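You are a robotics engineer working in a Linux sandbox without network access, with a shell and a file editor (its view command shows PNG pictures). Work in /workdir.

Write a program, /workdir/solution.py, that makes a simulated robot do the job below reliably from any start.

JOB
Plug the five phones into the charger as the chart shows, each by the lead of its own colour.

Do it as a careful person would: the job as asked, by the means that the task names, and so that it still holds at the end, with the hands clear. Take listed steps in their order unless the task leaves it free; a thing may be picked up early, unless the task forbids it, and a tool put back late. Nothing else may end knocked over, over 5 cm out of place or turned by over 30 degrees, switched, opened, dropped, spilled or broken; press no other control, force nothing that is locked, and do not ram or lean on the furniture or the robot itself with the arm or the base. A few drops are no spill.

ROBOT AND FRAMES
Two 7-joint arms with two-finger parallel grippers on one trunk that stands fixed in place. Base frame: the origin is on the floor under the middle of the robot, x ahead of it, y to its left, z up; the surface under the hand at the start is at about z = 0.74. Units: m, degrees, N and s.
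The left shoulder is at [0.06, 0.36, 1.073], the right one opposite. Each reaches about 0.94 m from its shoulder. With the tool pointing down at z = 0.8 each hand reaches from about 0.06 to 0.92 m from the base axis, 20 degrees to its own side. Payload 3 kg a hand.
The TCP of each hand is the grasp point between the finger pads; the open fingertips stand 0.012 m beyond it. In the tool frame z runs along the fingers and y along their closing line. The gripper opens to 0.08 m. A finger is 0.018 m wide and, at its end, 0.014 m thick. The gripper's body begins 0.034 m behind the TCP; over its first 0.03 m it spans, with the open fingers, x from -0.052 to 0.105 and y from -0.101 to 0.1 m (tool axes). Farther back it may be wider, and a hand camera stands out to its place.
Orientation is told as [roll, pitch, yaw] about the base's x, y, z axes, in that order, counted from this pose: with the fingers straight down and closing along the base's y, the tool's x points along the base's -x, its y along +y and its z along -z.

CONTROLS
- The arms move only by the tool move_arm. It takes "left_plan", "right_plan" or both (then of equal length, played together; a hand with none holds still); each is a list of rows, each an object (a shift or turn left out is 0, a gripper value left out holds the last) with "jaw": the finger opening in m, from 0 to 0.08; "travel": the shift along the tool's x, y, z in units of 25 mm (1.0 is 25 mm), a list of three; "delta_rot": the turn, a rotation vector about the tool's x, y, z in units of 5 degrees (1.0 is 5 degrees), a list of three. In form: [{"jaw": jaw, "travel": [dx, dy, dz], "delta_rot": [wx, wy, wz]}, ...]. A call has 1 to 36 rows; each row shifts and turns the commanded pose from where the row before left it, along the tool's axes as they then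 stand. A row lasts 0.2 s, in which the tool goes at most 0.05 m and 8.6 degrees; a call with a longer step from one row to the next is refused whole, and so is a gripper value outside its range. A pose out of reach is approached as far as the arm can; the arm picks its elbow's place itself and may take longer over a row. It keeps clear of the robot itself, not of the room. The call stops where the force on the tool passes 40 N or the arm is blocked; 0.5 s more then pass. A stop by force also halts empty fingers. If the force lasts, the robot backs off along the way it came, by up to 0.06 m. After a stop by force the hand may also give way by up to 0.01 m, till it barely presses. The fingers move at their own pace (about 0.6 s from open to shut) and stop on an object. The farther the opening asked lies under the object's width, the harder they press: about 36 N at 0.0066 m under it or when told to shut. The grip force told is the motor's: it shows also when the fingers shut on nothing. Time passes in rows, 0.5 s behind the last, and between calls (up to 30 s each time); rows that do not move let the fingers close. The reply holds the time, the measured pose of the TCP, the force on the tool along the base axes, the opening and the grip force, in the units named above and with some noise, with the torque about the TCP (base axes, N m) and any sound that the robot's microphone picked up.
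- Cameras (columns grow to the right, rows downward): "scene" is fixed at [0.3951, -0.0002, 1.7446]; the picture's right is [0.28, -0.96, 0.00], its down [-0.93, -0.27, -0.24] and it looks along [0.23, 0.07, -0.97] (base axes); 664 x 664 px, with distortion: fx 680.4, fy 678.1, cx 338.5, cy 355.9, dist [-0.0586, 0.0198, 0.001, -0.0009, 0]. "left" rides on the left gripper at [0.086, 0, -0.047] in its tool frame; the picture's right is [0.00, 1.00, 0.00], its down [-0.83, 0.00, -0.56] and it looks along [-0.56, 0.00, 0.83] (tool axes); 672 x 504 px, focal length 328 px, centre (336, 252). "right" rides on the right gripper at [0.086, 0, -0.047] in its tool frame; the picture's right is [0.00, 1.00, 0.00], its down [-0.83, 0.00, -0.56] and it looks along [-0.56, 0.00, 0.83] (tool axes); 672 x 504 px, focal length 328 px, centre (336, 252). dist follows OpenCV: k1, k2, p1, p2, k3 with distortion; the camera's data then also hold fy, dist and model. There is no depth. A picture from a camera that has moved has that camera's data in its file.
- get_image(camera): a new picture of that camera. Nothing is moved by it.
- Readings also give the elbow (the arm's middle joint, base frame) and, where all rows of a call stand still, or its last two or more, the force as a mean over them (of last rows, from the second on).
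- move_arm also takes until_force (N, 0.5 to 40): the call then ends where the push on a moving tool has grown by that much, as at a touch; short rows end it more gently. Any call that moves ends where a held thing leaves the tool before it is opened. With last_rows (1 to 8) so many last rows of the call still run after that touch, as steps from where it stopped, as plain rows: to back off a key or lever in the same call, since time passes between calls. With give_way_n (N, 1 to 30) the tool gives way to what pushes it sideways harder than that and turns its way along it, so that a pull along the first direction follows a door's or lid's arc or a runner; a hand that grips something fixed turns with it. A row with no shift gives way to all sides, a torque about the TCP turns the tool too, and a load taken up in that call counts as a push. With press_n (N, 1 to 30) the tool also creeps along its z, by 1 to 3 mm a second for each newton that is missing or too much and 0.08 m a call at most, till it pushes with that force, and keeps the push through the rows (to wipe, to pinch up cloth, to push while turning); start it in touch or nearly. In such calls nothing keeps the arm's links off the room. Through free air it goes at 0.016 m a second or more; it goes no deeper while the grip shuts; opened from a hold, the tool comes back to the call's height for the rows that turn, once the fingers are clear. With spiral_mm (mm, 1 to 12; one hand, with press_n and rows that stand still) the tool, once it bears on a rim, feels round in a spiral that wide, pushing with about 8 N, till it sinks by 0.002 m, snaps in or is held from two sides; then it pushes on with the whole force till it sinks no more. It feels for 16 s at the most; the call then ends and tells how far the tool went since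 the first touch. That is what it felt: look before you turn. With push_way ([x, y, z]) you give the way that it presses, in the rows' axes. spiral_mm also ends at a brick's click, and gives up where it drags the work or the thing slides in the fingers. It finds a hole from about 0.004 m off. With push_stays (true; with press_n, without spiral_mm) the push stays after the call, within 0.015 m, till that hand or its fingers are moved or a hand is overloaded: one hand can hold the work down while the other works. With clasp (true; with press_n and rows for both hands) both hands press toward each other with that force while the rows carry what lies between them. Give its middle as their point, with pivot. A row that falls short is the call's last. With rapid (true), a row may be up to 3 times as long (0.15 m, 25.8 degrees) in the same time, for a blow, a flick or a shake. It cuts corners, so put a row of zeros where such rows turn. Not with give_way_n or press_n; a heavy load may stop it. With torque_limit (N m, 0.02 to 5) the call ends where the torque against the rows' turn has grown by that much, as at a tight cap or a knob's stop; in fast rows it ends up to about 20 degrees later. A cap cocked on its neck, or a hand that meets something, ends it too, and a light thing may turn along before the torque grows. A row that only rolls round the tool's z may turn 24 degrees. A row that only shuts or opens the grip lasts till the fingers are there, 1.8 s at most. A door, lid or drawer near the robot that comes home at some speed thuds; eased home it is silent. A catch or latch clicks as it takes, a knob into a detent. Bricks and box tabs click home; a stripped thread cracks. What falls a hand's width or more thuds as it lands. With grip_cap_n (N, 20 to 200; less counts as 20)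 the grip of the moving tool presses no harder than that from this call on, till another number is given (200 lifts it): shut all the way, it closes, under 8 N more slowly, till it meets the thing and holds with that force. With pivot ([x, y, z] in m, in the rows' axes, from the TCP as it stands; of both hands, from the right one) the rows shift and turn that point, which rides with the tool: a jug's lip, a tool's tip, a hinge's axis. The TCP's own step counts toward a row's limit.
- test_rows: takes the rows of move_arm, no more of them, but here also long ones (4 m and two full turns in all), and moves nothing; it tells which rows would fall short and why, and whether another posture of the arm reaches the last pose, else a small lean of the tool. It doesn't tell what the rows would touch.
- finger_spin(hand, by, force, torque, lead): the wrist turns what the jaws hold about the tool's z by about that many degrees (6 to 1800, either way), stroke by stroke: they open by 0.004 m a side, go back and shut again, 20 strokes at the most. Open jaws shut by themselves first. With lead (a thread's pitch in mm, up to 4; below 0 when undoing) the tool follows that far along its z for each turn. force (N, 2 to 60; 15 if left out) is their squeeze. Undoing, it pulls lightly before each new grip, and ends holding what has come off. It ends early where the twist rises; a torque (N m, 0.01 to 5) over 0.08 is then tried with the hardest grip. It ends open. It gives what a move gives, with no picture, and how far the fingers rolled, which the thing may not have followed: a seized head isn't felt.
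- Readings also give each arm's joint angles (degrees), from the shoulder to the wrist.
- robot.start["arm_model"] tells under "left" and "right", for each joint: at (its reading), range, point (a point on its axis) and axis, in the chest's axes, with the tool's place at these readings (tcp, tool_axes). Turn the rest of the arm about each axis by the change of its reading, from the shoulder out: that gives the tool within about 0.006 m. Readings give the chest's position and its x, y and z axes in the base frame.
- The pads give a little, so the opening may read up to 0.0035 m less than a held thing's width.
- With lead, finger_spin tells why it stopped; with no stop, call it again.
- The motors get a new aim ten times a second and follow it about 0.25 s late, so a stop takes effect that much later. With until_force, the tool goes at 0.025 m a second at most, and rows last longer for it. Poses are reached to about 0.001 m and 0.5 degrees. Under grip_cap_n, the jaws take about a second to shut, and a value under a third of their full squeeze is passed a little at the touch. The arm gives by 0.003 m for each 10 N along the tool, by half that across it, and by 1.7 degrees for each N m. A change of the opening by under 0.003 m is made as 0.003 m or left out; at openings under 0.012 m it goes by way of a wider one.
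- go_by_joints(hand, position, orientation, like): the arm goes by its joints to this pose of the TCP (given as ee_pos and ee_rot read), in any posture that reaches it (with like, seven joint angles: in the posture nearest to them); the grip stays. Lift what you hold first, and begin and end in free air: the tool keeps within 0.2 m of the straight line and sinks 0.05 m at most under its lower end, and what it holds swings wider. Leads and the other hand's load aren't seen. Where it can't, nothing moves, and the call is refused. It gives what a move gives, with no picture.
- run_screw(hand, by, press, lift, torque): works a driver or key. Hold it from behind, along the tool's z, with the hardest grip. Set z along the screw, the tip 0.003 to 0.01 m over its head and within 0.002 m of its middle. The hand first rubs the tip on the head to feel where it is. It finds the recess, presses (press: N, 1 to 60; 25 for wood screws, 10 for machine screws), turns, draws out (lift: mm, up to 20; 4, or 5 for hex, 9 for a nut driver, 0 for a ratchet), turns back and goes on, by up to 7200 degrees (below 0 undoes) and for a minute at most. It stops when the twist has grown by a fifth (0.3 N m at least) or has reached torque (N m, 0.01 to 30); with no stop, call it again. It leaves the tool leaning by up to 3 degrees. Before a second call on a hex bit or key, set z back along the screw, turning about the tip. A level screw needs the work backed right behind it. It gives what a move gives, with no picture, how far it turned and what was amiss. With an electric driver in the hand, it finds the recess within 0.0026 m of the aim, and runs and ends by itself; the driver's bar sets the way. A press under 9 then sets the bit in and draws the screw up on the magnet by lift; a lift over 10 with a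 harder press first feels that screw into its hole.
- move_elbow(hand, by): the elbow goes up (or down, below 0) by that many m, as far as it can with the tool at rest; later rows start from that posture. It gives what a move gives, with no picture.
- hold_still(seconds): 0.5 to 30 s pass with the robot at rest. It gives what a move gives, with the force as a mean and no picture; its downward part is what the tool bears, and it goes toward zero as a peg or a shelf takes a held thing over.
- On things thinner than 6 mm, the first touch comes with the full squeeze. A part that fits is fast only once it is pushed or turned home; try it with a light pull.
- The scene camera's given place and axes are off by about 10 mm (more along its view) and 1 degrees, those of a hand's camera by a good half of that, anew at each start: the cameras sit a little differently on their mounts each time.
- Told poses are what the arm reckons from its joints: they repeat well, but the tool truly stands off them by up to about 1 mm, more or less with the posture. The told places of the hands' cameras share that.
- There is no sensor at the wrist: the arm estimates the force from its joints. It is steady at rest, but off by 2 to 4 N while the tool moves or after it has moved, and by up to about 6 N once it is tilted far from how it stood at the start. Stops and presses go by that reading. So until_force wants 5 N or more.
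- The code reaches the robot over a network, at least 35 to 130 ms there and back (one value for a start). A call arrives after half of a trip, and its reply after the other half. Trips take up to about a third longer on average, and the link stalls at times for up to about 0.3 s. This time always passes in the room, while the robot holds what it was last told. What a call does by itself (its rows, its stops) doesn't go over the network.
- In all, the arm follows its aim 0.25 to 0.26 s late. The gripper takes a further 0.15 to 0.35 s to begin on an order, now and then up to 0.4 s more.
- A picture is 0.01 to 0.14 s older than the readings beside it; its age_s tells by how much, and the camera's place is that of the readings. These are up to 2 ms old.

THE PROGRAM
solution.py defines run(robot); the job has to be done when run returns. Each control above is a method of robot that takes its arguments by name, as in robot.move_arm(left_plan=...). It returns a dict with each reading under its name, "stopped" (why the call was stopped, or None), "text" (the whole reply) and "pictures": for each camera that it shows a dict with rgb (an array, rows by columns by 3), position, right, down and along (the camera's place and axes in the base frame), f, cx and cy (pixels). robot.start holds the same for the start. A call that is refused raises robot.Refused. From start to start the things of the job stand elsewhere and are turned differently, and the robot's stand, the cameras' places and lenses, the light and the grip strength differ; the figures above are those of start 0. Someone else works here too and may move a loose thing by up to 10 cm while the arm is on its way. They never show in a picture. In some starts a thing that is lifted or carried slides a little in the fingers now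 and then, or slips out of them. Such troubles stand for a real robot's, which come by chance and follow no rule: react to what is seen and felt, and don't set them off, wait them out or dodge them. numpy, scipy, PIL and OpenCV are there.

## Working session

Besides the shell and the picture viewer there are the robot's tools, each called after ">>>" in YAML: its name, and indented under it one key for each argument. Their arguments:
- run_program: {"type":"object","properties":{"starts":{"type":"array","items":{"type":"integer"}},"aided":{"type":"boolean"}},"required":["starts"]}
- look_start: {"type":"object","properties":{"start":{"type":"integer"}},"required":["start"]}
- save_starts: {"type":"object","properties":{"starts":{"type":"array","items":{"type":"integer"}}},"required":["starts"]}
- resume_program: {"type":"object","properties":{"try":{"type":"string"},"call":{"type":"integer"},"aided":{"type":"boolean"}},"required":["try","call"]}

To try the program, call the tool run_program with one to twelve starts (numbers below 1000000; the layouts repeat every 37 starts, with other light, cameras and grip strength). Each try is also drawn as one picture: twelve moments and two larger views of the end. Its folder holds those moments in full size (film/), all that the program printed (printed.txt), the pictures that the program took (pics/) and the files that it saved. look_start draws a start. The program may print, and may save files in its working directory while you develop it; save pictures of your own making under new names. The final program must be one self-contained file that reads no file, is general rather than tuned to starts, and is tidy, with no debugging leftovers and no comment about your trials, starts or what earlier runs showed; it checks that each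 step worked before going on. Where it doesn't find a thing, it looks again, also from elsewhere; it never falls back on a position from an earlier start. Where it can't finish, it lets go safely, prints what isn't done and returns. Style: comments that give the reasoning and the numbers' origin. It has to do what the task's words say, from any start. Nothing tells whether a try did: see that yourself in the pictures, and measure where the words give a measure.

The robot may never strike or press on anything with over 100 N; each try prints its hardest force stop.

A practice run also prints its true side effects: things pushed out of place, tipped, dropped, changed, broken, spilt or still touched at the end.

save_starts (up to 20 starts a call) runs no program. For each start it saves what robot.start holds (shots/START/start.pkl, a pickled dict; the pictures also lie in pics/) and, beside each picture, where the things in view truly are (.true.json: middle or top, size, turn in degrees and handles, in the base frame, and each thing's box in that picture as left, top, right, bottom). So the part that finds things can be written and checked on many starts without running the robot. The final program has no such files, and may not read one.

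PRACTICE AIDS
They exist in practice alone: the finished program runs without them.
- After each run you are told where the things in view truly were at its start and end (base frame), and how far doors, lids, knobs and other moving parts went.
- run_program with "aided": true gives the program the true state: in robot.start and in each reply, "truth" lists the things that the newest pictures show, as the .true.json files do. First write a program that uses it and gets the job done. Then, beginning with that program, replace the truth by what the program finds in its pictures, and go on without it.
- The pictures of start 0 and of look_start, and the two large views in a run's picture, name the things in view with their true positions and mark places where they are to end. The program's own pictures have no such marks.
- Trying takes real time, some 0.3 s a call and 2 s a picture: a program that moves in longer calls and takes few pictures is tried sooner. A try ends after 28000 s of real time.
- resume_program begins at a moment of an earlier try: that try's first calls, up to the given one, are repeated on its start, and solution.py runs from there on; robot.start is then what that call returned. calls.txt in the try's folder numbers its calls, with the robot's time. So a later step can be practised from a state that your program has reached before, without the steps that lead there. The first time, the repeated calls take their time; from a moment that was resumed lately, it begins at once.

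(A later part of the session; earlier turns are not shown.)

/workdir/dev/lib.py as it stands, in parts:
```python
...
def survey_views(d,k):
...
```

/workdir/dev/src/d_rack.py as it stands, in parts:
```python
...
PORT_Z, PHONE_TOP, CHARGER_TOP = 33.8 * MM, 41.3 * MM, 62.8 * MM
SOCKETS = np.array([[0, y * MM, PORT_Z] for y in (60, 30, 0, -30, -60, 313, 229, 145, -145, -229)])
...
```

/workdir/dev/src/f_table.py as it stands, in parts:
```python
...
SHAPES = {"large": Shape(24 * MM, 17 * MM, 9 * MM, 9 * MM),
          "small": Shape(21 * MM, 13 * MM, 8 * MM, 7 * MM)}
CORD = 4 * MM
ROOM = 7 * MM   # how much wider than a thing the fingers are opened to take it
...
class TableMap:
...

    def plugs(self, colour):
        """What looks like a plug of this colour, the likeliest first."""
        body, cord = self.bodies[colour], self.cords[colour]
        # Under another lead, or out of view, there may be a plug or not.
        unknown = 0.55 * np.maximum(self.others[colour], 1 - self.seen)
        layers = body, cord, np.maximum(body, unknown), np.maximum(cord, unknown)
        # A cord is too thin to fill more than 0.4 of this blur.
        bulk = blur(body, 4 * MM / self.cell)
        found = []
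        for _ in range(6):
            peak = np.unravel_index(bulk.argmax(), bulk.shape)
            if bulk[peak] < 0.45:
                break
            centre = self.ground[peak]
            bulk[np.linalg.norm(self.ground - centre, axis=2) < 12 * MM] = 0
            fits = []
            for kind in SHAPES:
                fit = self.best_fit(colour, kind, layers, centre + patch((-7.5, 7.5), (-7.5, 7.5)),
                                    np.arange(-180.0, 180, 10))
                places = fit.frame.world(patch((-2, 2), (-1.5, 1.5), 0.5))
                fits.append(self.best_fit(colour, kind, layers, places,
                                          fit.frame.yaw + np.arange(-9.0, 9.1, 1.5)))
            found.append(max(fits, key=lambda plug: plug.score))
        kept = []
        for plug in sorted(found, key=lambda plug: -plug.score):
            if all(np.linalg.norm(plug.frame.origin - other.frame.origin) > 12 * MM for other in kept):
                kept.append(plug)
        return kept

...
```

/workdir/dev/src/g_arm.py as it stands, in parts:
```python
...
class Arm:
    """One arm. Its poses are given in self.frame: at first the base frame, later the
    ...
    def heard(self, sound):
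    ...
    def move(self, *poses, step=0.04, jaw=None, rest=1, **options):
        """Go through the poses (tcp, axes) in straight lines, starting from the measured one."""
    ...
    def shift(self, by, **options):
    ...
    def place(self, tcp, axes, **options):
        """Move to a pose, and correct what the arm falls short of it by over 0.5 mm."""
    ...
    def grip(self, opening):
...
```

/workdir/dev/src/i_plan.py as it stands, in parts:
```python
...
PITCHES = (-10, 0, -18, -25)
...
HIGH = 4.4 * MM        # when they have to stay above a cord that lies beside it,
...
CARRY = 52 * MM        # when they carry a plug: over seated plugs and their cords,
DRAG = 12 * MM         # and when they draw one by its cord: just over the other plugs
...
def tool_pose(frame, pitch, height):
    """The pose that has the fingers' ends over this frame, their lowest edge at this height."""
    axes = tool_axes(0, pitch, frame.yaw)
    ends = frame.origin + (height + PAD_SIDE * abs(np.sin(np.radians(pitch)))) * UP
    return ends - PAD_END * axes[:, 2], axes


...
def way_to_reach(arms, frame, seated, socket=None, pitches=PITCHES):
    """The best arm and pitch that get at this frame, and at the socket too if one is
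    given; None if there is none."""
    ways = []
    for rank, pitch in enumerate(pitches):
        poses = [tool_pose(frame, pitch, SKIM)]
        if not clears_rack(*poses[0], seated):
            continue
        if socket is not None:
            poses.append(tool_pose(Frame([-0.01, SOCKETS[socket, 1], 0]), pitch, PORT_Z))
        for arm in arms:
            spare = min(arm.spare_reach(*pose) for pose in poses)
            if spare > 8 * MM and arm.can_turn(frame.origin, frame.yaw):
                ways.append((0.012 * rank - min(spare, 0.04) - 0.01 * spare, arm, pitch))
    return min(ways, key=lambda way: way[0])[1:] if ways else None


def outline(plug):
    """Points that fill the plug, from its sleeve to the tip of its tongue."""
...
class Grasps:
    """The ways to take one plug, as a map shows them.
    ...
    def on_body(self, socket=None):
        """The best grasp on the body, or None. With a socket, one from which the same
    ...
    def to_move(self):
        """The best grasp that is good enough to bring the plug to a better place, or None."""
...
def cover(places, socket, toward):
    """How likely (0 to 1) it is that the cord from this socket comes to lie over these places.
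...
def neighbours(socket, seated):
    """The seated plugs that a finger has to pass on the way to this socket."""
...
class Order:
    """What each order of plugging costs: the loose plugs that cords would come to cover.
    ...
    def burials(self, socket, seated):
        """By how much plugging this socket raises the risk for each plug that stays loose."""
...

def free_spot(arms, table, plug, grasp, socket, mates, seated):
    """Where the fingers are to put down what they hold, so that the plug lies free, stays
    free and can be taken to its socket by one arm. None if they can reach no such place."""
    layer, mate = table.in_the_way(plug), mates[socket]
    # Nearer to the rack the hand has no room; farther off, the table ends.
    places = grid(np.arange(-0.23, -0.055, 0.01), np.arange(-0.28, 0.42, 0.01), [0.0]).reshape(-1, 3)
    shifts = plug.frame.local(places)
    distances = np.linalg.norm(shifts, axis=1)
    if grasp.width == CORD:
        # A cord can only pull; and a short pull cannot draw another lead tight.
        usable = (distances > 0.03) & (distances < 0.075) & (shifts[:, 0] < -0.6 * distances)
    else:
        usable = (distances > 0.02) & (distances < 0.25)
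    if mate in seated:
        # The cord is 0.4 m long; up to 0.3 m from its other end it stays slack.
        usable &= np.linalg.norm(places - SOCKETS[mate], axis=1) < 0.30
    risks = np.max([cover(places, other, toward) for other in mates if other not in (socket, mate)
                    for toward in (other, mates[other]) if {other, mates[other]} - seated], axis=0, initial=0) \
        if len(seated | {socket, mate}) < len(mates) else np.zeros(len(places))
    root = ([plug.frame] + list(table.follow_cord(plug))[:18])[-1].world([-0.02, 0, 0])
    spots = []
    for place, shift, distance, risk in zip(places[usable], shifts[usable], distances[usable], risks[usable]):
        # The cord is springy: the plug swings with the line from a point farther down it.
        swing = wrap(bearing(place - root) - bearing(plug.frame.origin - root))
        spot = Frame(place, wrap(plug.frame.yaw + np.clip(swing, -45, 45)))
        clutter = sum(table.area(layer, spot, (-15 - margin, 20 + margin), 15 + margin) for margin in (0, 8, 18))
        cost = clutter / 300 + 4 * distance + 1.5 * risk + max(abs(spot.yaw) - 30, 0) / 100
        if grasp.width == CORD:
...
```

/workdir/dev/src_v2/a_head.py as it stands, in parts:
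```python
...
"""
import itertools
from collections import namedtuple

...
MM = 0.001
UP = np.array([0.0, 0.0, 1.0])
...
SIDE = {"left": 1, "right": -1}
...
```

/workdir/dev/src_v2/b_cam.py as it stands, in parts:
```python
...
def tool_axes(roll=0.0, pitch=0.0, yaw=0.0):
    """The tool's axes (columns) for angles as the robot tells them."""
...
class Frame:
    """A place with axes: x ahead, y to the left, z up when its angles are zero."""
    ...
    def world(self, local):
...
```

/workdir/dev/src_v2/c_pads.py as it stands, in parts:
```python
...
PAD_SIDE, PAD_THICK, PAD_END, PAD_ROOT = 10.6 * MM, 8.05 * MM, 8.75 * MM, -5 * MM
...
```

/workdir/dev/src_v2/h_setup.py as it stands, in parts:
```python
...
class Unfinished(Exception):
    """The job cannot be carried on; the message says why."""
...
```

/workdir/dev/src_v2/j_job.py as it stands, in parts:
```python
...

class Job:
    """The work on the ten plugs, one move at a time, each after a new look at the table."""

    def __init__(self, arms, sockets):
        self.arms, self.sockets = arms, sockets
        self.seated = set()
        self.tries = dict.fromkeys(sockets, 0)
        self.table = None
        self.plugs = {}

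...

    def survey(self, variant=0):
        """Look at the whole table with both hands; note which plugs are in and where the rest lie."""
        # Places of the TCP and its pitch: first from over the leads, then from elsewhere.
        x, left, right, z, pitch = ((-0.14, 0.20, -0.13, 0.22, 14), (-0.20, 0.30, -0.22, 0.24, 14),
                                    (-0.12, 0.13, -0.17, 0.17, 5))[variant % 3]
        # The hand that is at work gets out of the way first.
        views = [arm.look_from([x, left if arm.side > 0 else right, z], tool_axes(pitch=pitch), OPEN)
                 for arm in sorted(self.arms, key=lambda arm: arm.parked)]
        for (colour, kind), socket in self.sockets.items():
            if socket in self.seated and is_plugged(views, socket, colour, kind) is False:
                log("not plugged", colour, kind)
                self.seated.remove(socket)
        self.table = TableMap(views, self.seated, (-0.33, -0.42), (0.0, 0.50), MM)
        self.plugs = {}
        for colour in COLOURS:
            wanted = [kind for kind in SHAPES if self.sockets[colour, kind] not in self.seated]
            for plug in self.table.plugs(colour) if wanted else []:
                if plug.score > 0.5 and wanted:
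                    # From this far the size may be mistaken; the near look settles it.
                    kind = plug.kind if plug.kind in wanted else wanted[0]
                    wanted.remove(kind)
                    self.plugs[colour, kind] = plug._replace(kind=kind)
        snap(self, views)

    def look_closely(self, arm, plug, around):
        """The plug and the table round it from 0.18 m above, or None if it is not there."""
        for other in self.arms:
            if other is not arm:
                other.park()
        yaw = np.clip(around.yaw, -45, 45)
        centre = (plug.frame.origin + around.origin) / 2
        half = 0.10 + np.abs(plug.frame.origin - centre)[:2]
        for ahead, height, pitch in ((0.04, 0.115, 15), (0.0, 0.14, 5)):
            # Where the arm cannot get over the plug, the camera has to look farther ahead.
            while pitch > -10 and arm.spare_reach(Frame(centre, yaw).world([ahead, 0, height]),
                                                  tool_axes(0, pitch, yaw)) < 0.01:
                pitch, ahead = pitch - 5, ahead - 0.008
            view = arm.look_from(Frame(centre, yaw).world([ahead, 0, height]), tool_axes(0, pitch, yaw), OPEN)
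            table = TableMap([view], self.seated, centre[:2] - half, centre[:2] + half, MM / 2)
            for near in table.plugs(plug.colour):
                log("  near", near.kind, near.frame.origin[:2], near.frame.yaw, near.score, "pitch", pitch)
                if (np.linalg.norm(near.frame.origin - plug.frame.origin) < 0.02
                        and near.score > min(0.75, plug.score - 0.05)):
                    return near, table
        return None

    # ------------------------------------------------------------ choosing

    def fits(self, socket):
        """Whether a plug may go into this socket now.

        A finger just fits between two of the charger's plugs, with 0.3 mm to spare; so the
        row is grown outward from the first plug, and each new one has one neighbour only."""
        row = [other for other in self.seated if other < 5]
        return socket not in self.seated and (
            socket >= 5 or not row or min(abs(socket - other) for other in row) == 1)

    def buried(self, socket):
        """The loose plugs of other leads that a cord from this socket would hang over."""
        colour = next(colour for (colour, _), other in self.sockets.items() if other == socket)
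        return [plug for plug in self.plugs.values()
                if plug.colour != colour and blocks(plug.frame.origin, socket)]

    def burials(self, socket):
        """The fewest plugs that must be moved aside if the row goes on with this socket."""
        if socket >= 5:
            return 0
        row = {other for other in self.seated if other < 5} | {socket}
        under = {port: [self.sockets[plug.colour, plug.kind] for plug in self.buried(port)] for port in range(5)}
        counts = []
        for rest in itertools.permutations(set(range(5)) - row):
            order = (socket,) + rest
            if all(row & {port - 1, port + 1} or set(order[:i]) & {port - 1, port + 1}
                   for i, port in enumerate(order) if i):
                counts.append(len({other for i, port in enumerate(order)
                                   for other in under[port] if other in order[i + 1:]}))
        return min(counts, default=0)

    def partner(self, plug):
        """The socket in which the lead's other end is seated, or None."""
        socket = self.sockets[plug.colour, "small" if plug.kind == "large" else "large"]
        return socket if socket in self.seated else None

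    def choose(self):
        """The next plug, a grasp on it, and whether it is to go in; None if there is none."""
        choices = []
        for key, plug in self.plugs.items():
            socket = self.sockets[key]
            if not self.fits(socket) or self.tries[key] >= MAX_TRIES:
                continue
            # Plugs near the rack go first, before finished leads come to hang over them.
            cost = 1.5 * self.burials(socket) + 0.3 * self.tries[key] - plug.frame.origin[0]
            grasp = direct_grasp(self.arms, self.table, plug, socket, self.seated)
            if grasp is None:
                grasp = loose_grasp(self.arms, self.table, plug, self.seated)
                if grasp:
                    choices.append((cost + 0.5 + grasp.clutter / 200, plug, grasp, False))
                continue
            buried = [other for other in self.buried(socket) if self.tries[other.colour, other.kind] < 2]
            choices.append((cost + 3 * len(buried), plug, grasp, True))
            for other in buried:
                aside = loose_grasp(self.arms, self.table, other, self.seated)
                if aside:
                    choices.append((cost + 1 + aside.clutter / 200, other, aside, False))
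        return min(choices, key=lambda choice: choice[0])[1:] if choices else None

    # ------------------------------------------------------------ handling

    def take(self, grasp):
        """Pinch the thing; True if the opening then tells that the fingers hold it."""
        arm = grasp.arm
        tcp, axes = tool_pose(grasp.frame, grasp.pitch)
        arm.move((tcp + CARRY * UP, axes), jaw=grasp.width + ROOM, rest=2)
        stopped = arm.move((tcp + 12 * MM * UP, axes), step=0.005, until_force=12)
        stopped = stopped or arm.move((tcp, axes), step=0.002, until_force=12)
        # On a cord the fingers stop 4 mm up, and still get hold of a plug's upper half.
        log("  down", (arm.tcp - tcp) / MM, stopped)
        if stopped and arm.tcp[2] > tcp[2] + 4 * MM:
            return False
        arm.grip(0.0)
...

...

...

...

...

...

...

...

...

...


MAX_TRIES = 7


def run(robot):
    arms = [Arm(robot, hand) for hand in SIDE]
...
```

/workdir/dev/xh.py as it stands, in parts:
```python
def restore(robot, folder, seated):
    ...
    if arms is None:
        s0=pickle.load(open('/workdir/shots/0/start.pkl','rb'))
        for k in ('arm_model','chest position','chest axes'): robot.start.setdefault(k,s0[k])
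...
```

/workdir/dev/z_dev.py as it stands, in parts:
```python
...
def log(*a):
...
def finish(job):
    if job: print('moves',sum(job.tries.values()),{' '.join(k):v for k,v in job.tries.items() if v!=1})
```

```bash
cd /workdir && python3 - <<'E'
p='dev/src/a_head.py'; s=open(p).read()
s=s.replace("import itertools\n","import functools\nimport itertools\n"); open(p,'w').write(s)
p='dev/src/i_plan.py'; s=open(p).read()
s=s.replace("""    ends = frame.origin + (height + PAD_SIDE * abs(np.sin(np.radians(pitch)))) * UP
    return ends - PAD_END * axes[:, 2], axes""","""    # A finger is 18 mm wide and, shut, ends 12.3 mm beyond the TCP.
    ends = frame.origin + (height + 9 * MM * abs(np.sin(np.radians(pitch)))) * UP
    return ends - 12.3 * MM * axes[:, 2], axes""")
i=s.index("    risks = np.max([cover(places"); j=s.index("    root = (")
s=s[:i]+"""    courses = [(mate, mate)]
    if waiting:
        courses += [(other, mates[other]) for other in mates if other not in (socket, mate)]
        courses += [(other, other) for other in range(5, 10) if other != socket and mates[other] not in seated]
    risks = np.max([cover(places, *course) for course in courses], axis=0)
"""+s[j:]
s=s.replace('''def free_spot(arms, table, plug, grasp, socket, mates, seated):
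    """Where the fingers are to put down what they hold, so that the plug lies free, stays
    free and can be taken to its socket by one arm. None if they can reach no such place."""''','''def free_spot(arms, table, plug, grasp, socket, mates, seated, waiting):
    """Where the fingers are to put down what they hold, so that the plug lies free and one
    arm can take it to its socket; if it is waiting for its turn, also where no cord will
    come to lie. None if the fingers can reach no place."""''')
open(p,'w').write(s)

p='dev/src/j_job.py'; s=open(p).read()
i=s.index("    # ------------------------------------------------------------ choosing"); j=s.index("MAX_TRIES = 7")
new='''    # ------------------------------------------------------------ choosing

    def grasps(self, plug, table, arms):
        others = [other for other in self.plugs.values()
                  if np.linalg.norm(other.frame.origin - plug.frame.origin) > 8 * MM]
        return Grasps(arms, table, plug, others, self.seated, self.tried)

    def choose(self):
        """The next plug, a grasp on it, and whether it is its turn to go in; None if there is none."""
        loose = {self.sockets[key]: plug for key, plug in self.plugs.items()}
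        order = Order({socket: plug.frame.origin for socket, plug in loose.items()}, self.mates)
        seated = frozenset(self.seated)
        grasps = {socket: self.grasps(plug, self.table, self.arms) for socket, plug in loose.items()}
        moves = {socket: grasps[socket].to_move() for socket in loose}
        choices = []

        def offer(socket, grasp, cost, due):
            if grasp and self.tries[socket] < MAX_TRIES:
                choices.append((cost + grasp.cost + 0.3 * self.tries[socket], loose[socket], grasp, due))

        for socket, plug in loose.items():
            # A half plugged lead is soon finished, before its loose end swings out.
            cost = order.cost(socket, seated) - 0.2 * (self.mates[socket] in seated)
            buried = [other for other, risk in order.burials(socket, seated).items()
                      if risk > 0.45 and self.tries[other] < 2]
            direct = grasps[socket].on_body(socket)
            if direct:
                offer(socket, direct, cost + 1.5 * len(buried), True)
                in_the_way = buried
            else:
                offer(socket, moves[socket], cost + 0.2, not buried)
                in_the_way = [other for other in loose if other != socket
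                              and np.linalg.norm(loose[other].frame.origin - plug.frame.origin) < 0.04]
            for other in in_the_way:
                offer(other, moves[other], cost + (0.2 if direct else 0.6), False)
        return min(choices, key=lambda choice: choice[0])[1:] if choices else None

    # ------------------------------------------------------------ handling

    def take(self, grasp):
        """Pinch the thing; True if the opening then tells that the fingers hold it."""
        arm = grasp.arm
        tcp, axes = tool_pose(grasp.frame, grasp.pitch, grasp.height)
        # The hand may have far to turn, and does so by way of pointing ahead.
        arm.move((tcp + CARRY * UP, axes), jaw=grasp.width + ROOM, rest=2)
        stopped = arm.move((tcp + 12 * MM * UP, axes), step=0.005, until_force=12)
        stopped = stopped or arm.move((tcp, axes), step=0.002, until_force=12)
        log("  down", (arm.tcp - tcp) / MM, stopped and "TOUCH")
        # On a cord the fingers stop 4 mm up, and still get hold of a plug's upper half.
        if stopped and grasp.height + arm.tcp[2] - tcp[2] > HIGH + MM:
            return False
        arm.grip(0.0)
        log("  gap", arm.gap)
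        return holds(grasp)

    def let_go(self, arm, aside=0.0, room=ROOM):
        """Open the fingers by no more than is needed, and draw them straight up."""
        arm.shift([0, aside, 0], jaw=arm.gap + room, rest=5)
        arm.shift(15 * MM * UP, step=0.003, rest=0)
        arm.move((np.r_[arm.tcp[:2], 0.1], arm.axes), step=0.02, rest=0)

    def lift(self, plug, grasp):
        """Raise what is held, drawing it back from the rack and from under any cord on its tongue."""
        arm = grasp.arm
        if grasp.width == CORD:
            return arm.shift(DRAG * UP, step=0.006, rest=0)
        nose = outline(plug)[:, 0].max()
        back = Frame([min(0.0, -0.03 - nose), 0, 0], grasp.heading).world([-0.008, 0, 0])
        tcp = arm.tcp + back
        return arm.move((tcp + 0.3 * CARRY * UP, arm.axes), (tcp + (CARRY - grasp.height) * UP, arm.axes),
                        step=0.012, rest=0)

    def put_down(self, plug, grasp, table, waiting):
        """Lay the lifted plug where it is easy to take; back in its place if there is none."""
        arm = grasp.arm
        goal = free_spot(self.arms, table, plug, grasp, self.sockets[plug.colour, plug.kind],
                         self.mates, self.seated, waiting) or grasp.frame
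        log("  put down at", goal.origin[:2], goal.yaw)
        tcp, axes = tool_pose(goal, grasp.pitch, grasp.height + MM)
        arm.move((np.r_[tcp[:2], arm.tcp[2]], axes), step=0.012)

    def set_down(self, grasp):
        """Lower what is held, wherever the hand is, and let go of it."""
        arm = grasp.arm
        if holds(grasp):
            height = tool_pose(grasp.frame, grasp.pitch, grasp.height + MM)[0][2]
            arm.move((np.r_[arm.tcp[:2], height], arm.axes), step=0.004, until_force=8)
        self.let_go(arm)

    def approach(self, arm, touch, axes, offsets):
        """Bring the tongue to 3 mm before the socket. The hand goes in a little to one
        side, lest a finger catch on the back of a neighbour."""
        for offset in offsets:
            near = touch + np.array([-3, offset, 0]) * MM
            if arm.place(near - [0.01, 0, 0], axes, step=0.005):
                return False
            # Stopped this near, it is the tongue that has touched.
            if not arm.move((near, axes), step=0.002, until_force=8) or arm.tcp[0] > touch[0] - 5 * MM:
                return True
            log("  caught", (arm.tcp - touch) / MM)
        return False

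    def push_home(self, grasp, touch, axes, away):
        """Push straight till the plug snaps in; if it stands on the rim, try a little beside."""
        arm = grasp.arm
        # A socket takes the tongue from 1.5 mm off. Sideways the fingers centre the plug;
        # in height it may have lain askew, or slid.
        for y, z in ((0, 0), (0, 2), (0, -2), (0, 4), (0, -4), (1.5, 0), (-1.5, 0)):
            aim = touch + np.array([0, y + 0.7 * away, z]) * MM
            arm.move((aim - [3 * MM, 0, 0], axes), step=0.001, rest=2)
            if not holds(grasp):
                break
            # The catch takes 13 N, and a finger that rubs on a neighbour as much again.
            arm.move((aim + [0.025, 0, 0], axes), step=0.002, rest=0, until_force=27)
            log("  pushed", y, z, (arm.tcp - touch) / MM, arm.heard("snap"))
            if arm.heard("snap") and not arm.heard("pop"):
                return True
            arm.move((np.r_[aim[0] - 3 * MM, arm.tcp[1:]], axes), step=0.003)
        return False

    def insert(self, plug, grasp, held):
        """Carry the lifted plug to its socket and push it home; True if it snapped in.
        held is the middle of its body in the tool's axes."""
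        arm, socket, shape = grasp.arm, self.sockets[plug.colour, plug.kind], SHAPES[plug.kind]
        axes = tool_axes(0, grasp.pitch, 0)
        touch = SOCKETS[socket] - [shape.length / 2 + shape.tongue, 0, 0] - axes @ held
        above = np.array([touch[0] - 0.013, touch[1], max(arm.tcp[2], touch[2] + 0.015)])
        beside = neighbours(socket, self.seated)
        away = sum(other - socket for other in beside)
        if arm.move((above, axes), step=0.02):
            return False
        offsets = [3 * away, 5 * away] if away else [0, 1, -1] if beside else [0]
        if self.approach(arm, touch, axes, offsets) and self.push_home(grasp, touch, axes, away):
            self.seated.add(socket)
            self.let_go(arm, MM * away, 3 * MM if beside else ROOM)
            return True
        arm.move((np.r_[above[0], arm.tcp[1:]], axes), (above, axes), step=0.005)
        return False

    def make_room(self, arm, socket):
        """Ease the two neighbours of an empty port apart by 2 mm each, with the backs of
        the fingers, so that the fingers can pass between them with the plug."""
        tcp, axes = tool_pose(Frame([-0.027, SOCKETS[socket, 1], 0]), -10, PORT_Z - 5 * MM)
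        arm.move((tcp + 0.04 * UP, axes), jaw=0.006, rest=4)
        if not arm.move((tcp, axes), step=0.003, until_force=8):
            arm.grip(0.022)
            log("  spread", arm.gap)
            arm.grip(0.012)
        arm.move((tcp + 0.06 * UP, axes), step=0.01, rest=0)

    def handle(self, plug, grasp, due):
        """One move: put the plug in if that is due and can be done, or else lay it elsewhere."""
        arm, socket = grasp.arm, self.sockets[plug.colour, plug.kind]
        self.tries[socket] += 1
        if due and len(neighbours(socket, self.seated)) == 2:
            self.make_room(arm, socket)
        seen = self.look_closely(arm, plug, grasp.frame)
        if seen is None:
            return
        near, table = seen
        if near.kind != plug.kind:
            due = False
        plug = near
        grasps = self.grasps(plug, table, [arm])
        direct = grasps.on_body(socket) if due else None
        grasp = direct or grasps.to_move()
        if grasp is None:
            return
        log("  grasp", bool(direct), grasp.frame.origin[:2], grasp.frame.yaw - plug.frame.yaw, grasp.pitch, grasp.height / MM, grasp.width, grasp.cost)
        self.tried.append(grasp.frame.origin)
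        if not self.take(grasp):
            self.let_go(arm)
            return
        # The fingers have centred the plug; along and in height it is where it lay.
        held = (plug.frame.origin + SHAPES[plug.kind].height / 2 * UP - arm.tcp) @ arm.axes * [1, 0, 1]
        if not self.lift(plug, grasp):
            if direct and self.insert(plug, grasp, held):
                return
            if holds(grasp):
                self.put_down(plug, grasp, self.table, not due)
        self.set_down(grasp)

    def work(self):
        misses = 0
        while misses < 3:
            self.survey(misses)
            if len(self.seated) == len(self.sockets):
                return
            choice = self.choose()
            if choice:
                misses = 0
                log(choice[0].colour, choice[0].kind, choice[0].frame.origin[:2], choice[0].frame.yaw, choice[1].arm.hand, choice[2], choice[1].width, choice[1].cost)
                self.handle(*choice)
            else:
                misses += 1
        raise Unfinished("no plug that is due can be seen and taken")


'''
s=s[:i]+new+s[j:]
s=s.replace("MAX_TRIES = 7\n\n\n","")
s=s.replace("class Job:","""MAX_TRIES = 9   # moves with one plug


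def holds(grasp):
    \"\"\"Whether the opening fits what is meant to be held. The pads give by 1 to 3 mm;
    a wider gap has another cord in it.\"\"\"
    return grasp.width - 3.3 * MM < grasp.arm.gap < grasp.width - 0.2 * MM


class Job:""")
s=s.replace("""        self.seated = set()
        self.tries = dict.fromkeys(sockets, 0)
""","""        self.mates = {socket: sockets[colour, "small" if kind == "large" else "large"]
                      for (colour, kind), socket in sockets.items()}
        self.seated = set()
        self.tries = dict.fromkeys(self.mates, 0)
        self.tried = []
""")
open(p,'w').write(s)
p='dev/z_dev.py'; s=open(p).read()
s=s.replace("{' '.join(k):v for k,v in job.tries.items() if v!=1}","{k:v for k,v in job.tries.items() if v!=1}")
open(p,'w').write(s)
E
cat > dev/t13.py <<'E'
from lib import *
class Rb: start=pickle.load(open('/workdir/shots/0/start.pkl','rb'))
arms=[Arm(Rb,h) for h in SIDE]
for a in arms: a.frame=Frame([0.784,-0.156,0.74])
for yaw in (0,15,25,40):
    print('yaw',yaw)
    for x in (-0.02,-0.03,-0.04,-0.05,-0.06,-0.08):
        row=''
        for y in np.arange(0.3,-0.26,-0.02):
            c='.'
            for beh,turn,ch in ((3,0,'o'),(9,0,'b'),(3,-10*np.sign(yaw),'t')):
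                f=Frame(Frame([x,y,0],yaw).world([-beh*MM,0,0]),yaw+turn)
                w=way_to_reach(arms,f,set(),2,PITCHES[:2] if beh==9 else PITCHES)
                if w: c=ch if ch!='o' else str(PITCHES.index(w[1])); break
            row+=c
        print(x,row)
E
cd dev && python3 t13.py
```

```text
yaw 0
-0.02 .3333200002222222222200000000
-0.03 .3330000002222222222200000000
-0.04 33320000002222222222200000000
-0.05 33300000000000000000000000000
-0.06 33000000000000000000000000000
-0.08 30000000000000000000000000000
yaw 15
-0.02 333320tttttttttt3322220000000
-0.03 33322033333333332222220000000
-0.04 33320000002222222222200000000
-0.05 33200000000000000000000000000
-0.06 32000000000000000000000000000
-0.08 20000000000000000000000000000
yaw 25
-0.02 333322..........tt32222222220
-0.03 333200ttttttttttt222220000000
-0.04 332200bttttttttt3222000000000
-0.05 33200022222222220000000000000
-0.06 32000000000000000000000000000
-0.08 20000000000000000000000000000
yaw 40
-0.02 ............................b
-0.03 tttb00...........tttt00000000
-0.04 332200t..........t22200000000
-0.05 3220000.........t300000000000
-0.06 3200000ttttttttt3000000000000
-0.08 20000000000000000000000000000
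```

```bash
cd /workdir && python3 - <<'E'
p='dev/src/i_plan.py'; s=open(p).read()
s=s.replace("""    given; None if there is none.\"\"\"
    ways = []
""","""    given; None if there is none.\"\"\"
    # From farther round, the shortest turn back would lead through the wrist's stop.
    if abs(frame.yaw) > 165:
        return None
    ways = []
""")
open(p,'w').write(s)
p='dev/src/f_table.py'; s=open(p).read()
s=s.replace('''    def plugs(self, colour):
        """What looks like a plug of this colour, the likeliest first."""''','''    def plugs(self, colour, kinds):
        """What looks like a plug of this colour and one of these kinds, the likeliest first."""''')
s=s.replace("            for kind in SHAPES:\n                fit = self.best_fit","            for kind in kinds:\n                fit = self.best_fit")
open(p,'w').write(s)
p='dev/src/j_job.py'; s=open(p).read()
s=s.replace("        # The hand may have far to turn, and does so by way of pointing ahead.\n","")
s=s.replace("""            wanted = [kind for kind in SHAPES if self.sockets[colour, kind] not in self.seated]
            for plug in self.table.plugs(colour) if wanted else []:""","""            wanted = self.loose_kinds(colour)
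            for plug in self.table.plugs(colour, wanted) if wanted else []:""")
s=s.replace("table.plugs(plug.colour):","table.plugs(plug.colour, self.loose_kinds(plug.colour)):")
s=s.replace("""    def survey(self""","""    def loose_kinds(self, colour):
        return [kind for kind in SHAPES if self.sockets[colour, kind] not in self.seated]

    def survey(self""")
s=s.replace("""        if near.kind != plug.kind:
            due = False
        plug = near
""","""        if near.kind != plug.kind:
            # The near look is the better judge; but a large plug has to wait for its turn.
            socket, due = self.mates[socket], near.kind == "small"
        plug = near
""")
open(p,'w').write(s)
E
cat > dev/lg.py <<'E'
import sys,re
# compact log: one line per move; -q leaves out plain successes
def nums(l): return [float(x) for x in re.findall(r'-?\d+\.?\d*(?:e-?\d+)?',l)]
def lines(d):
    out=[];cur=''
    for l in open(d+'/log.txt'):
        l=l.strip(); w=l.split(); n=nums(l)
        if l.startswith('== survey'): out.append(cur); cur='#%s '%w[2]
        elif w[0] in('red','green','blue','white','yellow'): cur+='%s%s %d,%d,%d %s%s%s '%(w[0][0],w[1][0].upper(),n[0]*1e3,n[1]*1e3,n[2],'L' if 'left' in l else 'R','' if 'True' in l else ' WAIT',' cord' if n[3]<0.005 else '')
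        elif w[0]=='near':
            if n[3]<0.8: cur+='near%s%.2f '%(w[1][0],n[3])
        elif w[0]=='grasp': cur+='%s%s p%d%s%s%s '%('D' if 'True' in l else 'MOVE','' if n[5]>0.005 else 'cord@%d,%d'%(n[0]*1e3,n[1]*1e3),n[3],' high' if n[4]>3 else '',' t%d'%n[2] if abs(n[2])>1 and n[5]>0.005 else '',' c%.1f'%n[6] if n[6]>0.1 else '')
        elif w[0]=='down':
            if 'TOUCH' in l: cur+='TOUCH%.1f '%n[2]
        elif w[0]=='gap':
            if not(0.0115<n[0]<0.0125 or 0.0155<n[0]<0.0166): cur+='gap%.1f '%(n[0]*1e3)
        elif w[0]=='pushed': cur+=('' if n[0]==0==n[1] else '(%g,%g)'%(n[0],n[1]))+('OK%.0f '%n[2] if 'True' in l else 'no%.0f '%n[2])
        elif w[0]=='put': cur+='->%d,%d,%d '%(n[0]*1e3,n[1]*1e3,n[2])
        elif w[0]=='caught': cur+='caught%.0f '%n[0]
        else: cur+='['+l+'] '
    return [x for x in out+[cur] if x]
if __name__=='__main__':
    for d in sys.argv[1:]:
        if d.startswith('-'): continue
        L=lines(d)
        if '-q' in sys.argv: L=[re.sub(r'^#\d+ (\w\w) \S+ [LR] D p-?\d+ (high |t-?\d+ |c\S+ )*OK\d+ $',r'\1',x) for x in L]
        print(d[5:]+': '+' | '.join(x.strip() for x in L))
E
dev/mk.sh dev/z_dev.py; cat > dev/t14.py <<'E'
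from lib import *
exec(open('/workdir/dev/z_dev.py').read()); log=lambda *a:None; snap=lambda *a:None
import time
class Rb: start=pickle.load(open('/workdir/shots/0/start.pkl','rb'))
def fake(d,k):
    d='/workdir/runs/'+d; views=survey_views(d,k); st=pickle.load(open(d+'/state.pkl','rb'))
    arms=[Arm(Rb,h) for h in SIDE]
    for a,v in zip(arms,views): a.frame=Frame(*st['frames'][a.hand]); a.look_from=lambda *x,v=v:v
    job=Job(arms,st['sockets']); job.seated=set(eval(''.join([l for l in open(d+'/log.txt') if l.startswith('== survey')][k].split()[3:-2])))
    job.survey(); return job
if __name__=='__main__':
  for a in sys.argv[1:]:
    d,k=a.split(':'); t=time.time(); job=fake(d,int(k)); t1=time.time(); plug,g,due=job.choose(); t2=time.time()
    s=job.sockets[plug.colour,plug.kind]
    goal=free_spot(job.arms,job.table,plug,g,s,job.mates,job.seated,not due)
    print(a,plug.colour,plug.kind,plug.frame.origin[:2],due,g.arm.hand,g.pitch,g.height,g.width,round(g.cost,2),goal and (goal.origin[:2],goal.yaw),'%.1f %.1f %.1f'%(t1-t,t2-t1,time.time()-t2))
E
cd dev && python3 t14.py 013_start2:0 013_start5:0 013_start7:0 013_start8:0 013_start10:0 013_start7:7 013_start5:11 013_start2:9 013_start10:20 013_start8:17
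```

```text
1320 solution.pyTraceback (most recent call last):
  File "/workdir/dev/t14.py", line 13, in <module>
    d,k=a.split(':'); t=time.time(); job=fake(d,int(k)); t1=time.time(); plug,g,due=job.choose(); t2=time.time()
                                         ~~~~^^^^^^^^^^
  File "/workdir/dev/t14.py", line 10, in fake
    job.survey(); return job
    ~~~~~~~~~~^^
  File "/workdir/dev/src/j_job.py", line 53, in survey
    snap(self, views)
    ^^^^
NameError: name 'snap' is not defined
```

```bash
cd /workdir/dev && sed -i "s/^exec(open('\/workdir\/dev\/z_dev.py').read()); log=.*/import lib; lib.log=lib.snap=lambda *a:None/" t14.py && python3 t14.py 013_start2:0 013_start5:0 013_start7:0 013_start8:0 013_start10:0 013_start7:7 013_start5:11 013_start2:9 013_start10:20 013_start8:17
```

```text
013_start2:0 red small [-0.1075  0.3212] True left -10 0.0012 0.013000000000000001 0.0 (array([-0.103 ,  0.3403]), np.float64(-6.082692982084097)) 1.9 0.9 0.3
013_start5:0 red small [-0.1785  0.2221] True left -10 0.0012 0.013000000000000001 0.0 (array([-0.1629,  0.2293]), np.float64(13.804108347288519)) 1.8 0.9 0.3
013_start7:0 white small [-0.0636 -0.219 ] True right -10 0.0012 0.013000000000000001 0.0 (array([-0.0628, -0.2412]), np.float64(22.73528566826377)) 1.9 1.0 0.3
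013_start8:0 white small [-0.1395 -0.1499] True right -10 0.0012 0.013000000000000001 0.0 (array([-0.143, -0.17 ]), np.float64(-0.8916321187071503)) 1.7 0.8 0.3
013_start10:0 red small [-0.088  0.359] True left -10 0.0012 0.013000000000000001 0.0 (array([-0.073 ,  0.3496]), np.float64(7.924612968165633)) 1.8 0.8 0.3
013_start7:7 green large [-0.0602 -0.0125] True right -10 0.0012 0.017 0.21 (array([-0.0755,  0.0121]), np.float64(25.0)) 1.1 0.4 0.3
013_start5:11 green large [-0.1535 -0.085 ] True right 0 0.0004 0.004 1.2 (array([-0.2045,  0.0075]), np.float64(-76.5)) 1.1 0.4 0.1
013_start2:9 yellow large [-0.1971  0.0947] True right -10 0.0044 0.017 0.12 (array([-0.1827,  0.1813]), np.float64(-25.0)) 1.0 0.4 0.3
013_start10:20 blue small [-0.1044 -0.1267] True right -10 0.0044 0.013000000000000001 0.06 (array([-0.1427, -0.1513]), np.float64(33.75)) 0.8 0.1 0.3
013_start8:17 blue large [-0.0604  0.0131] True left -10 0.0044 0.017 0.76 (array([-0.1255, -0.0121]), np.float64(-25.0)) 0.8 0.1 0.3
```

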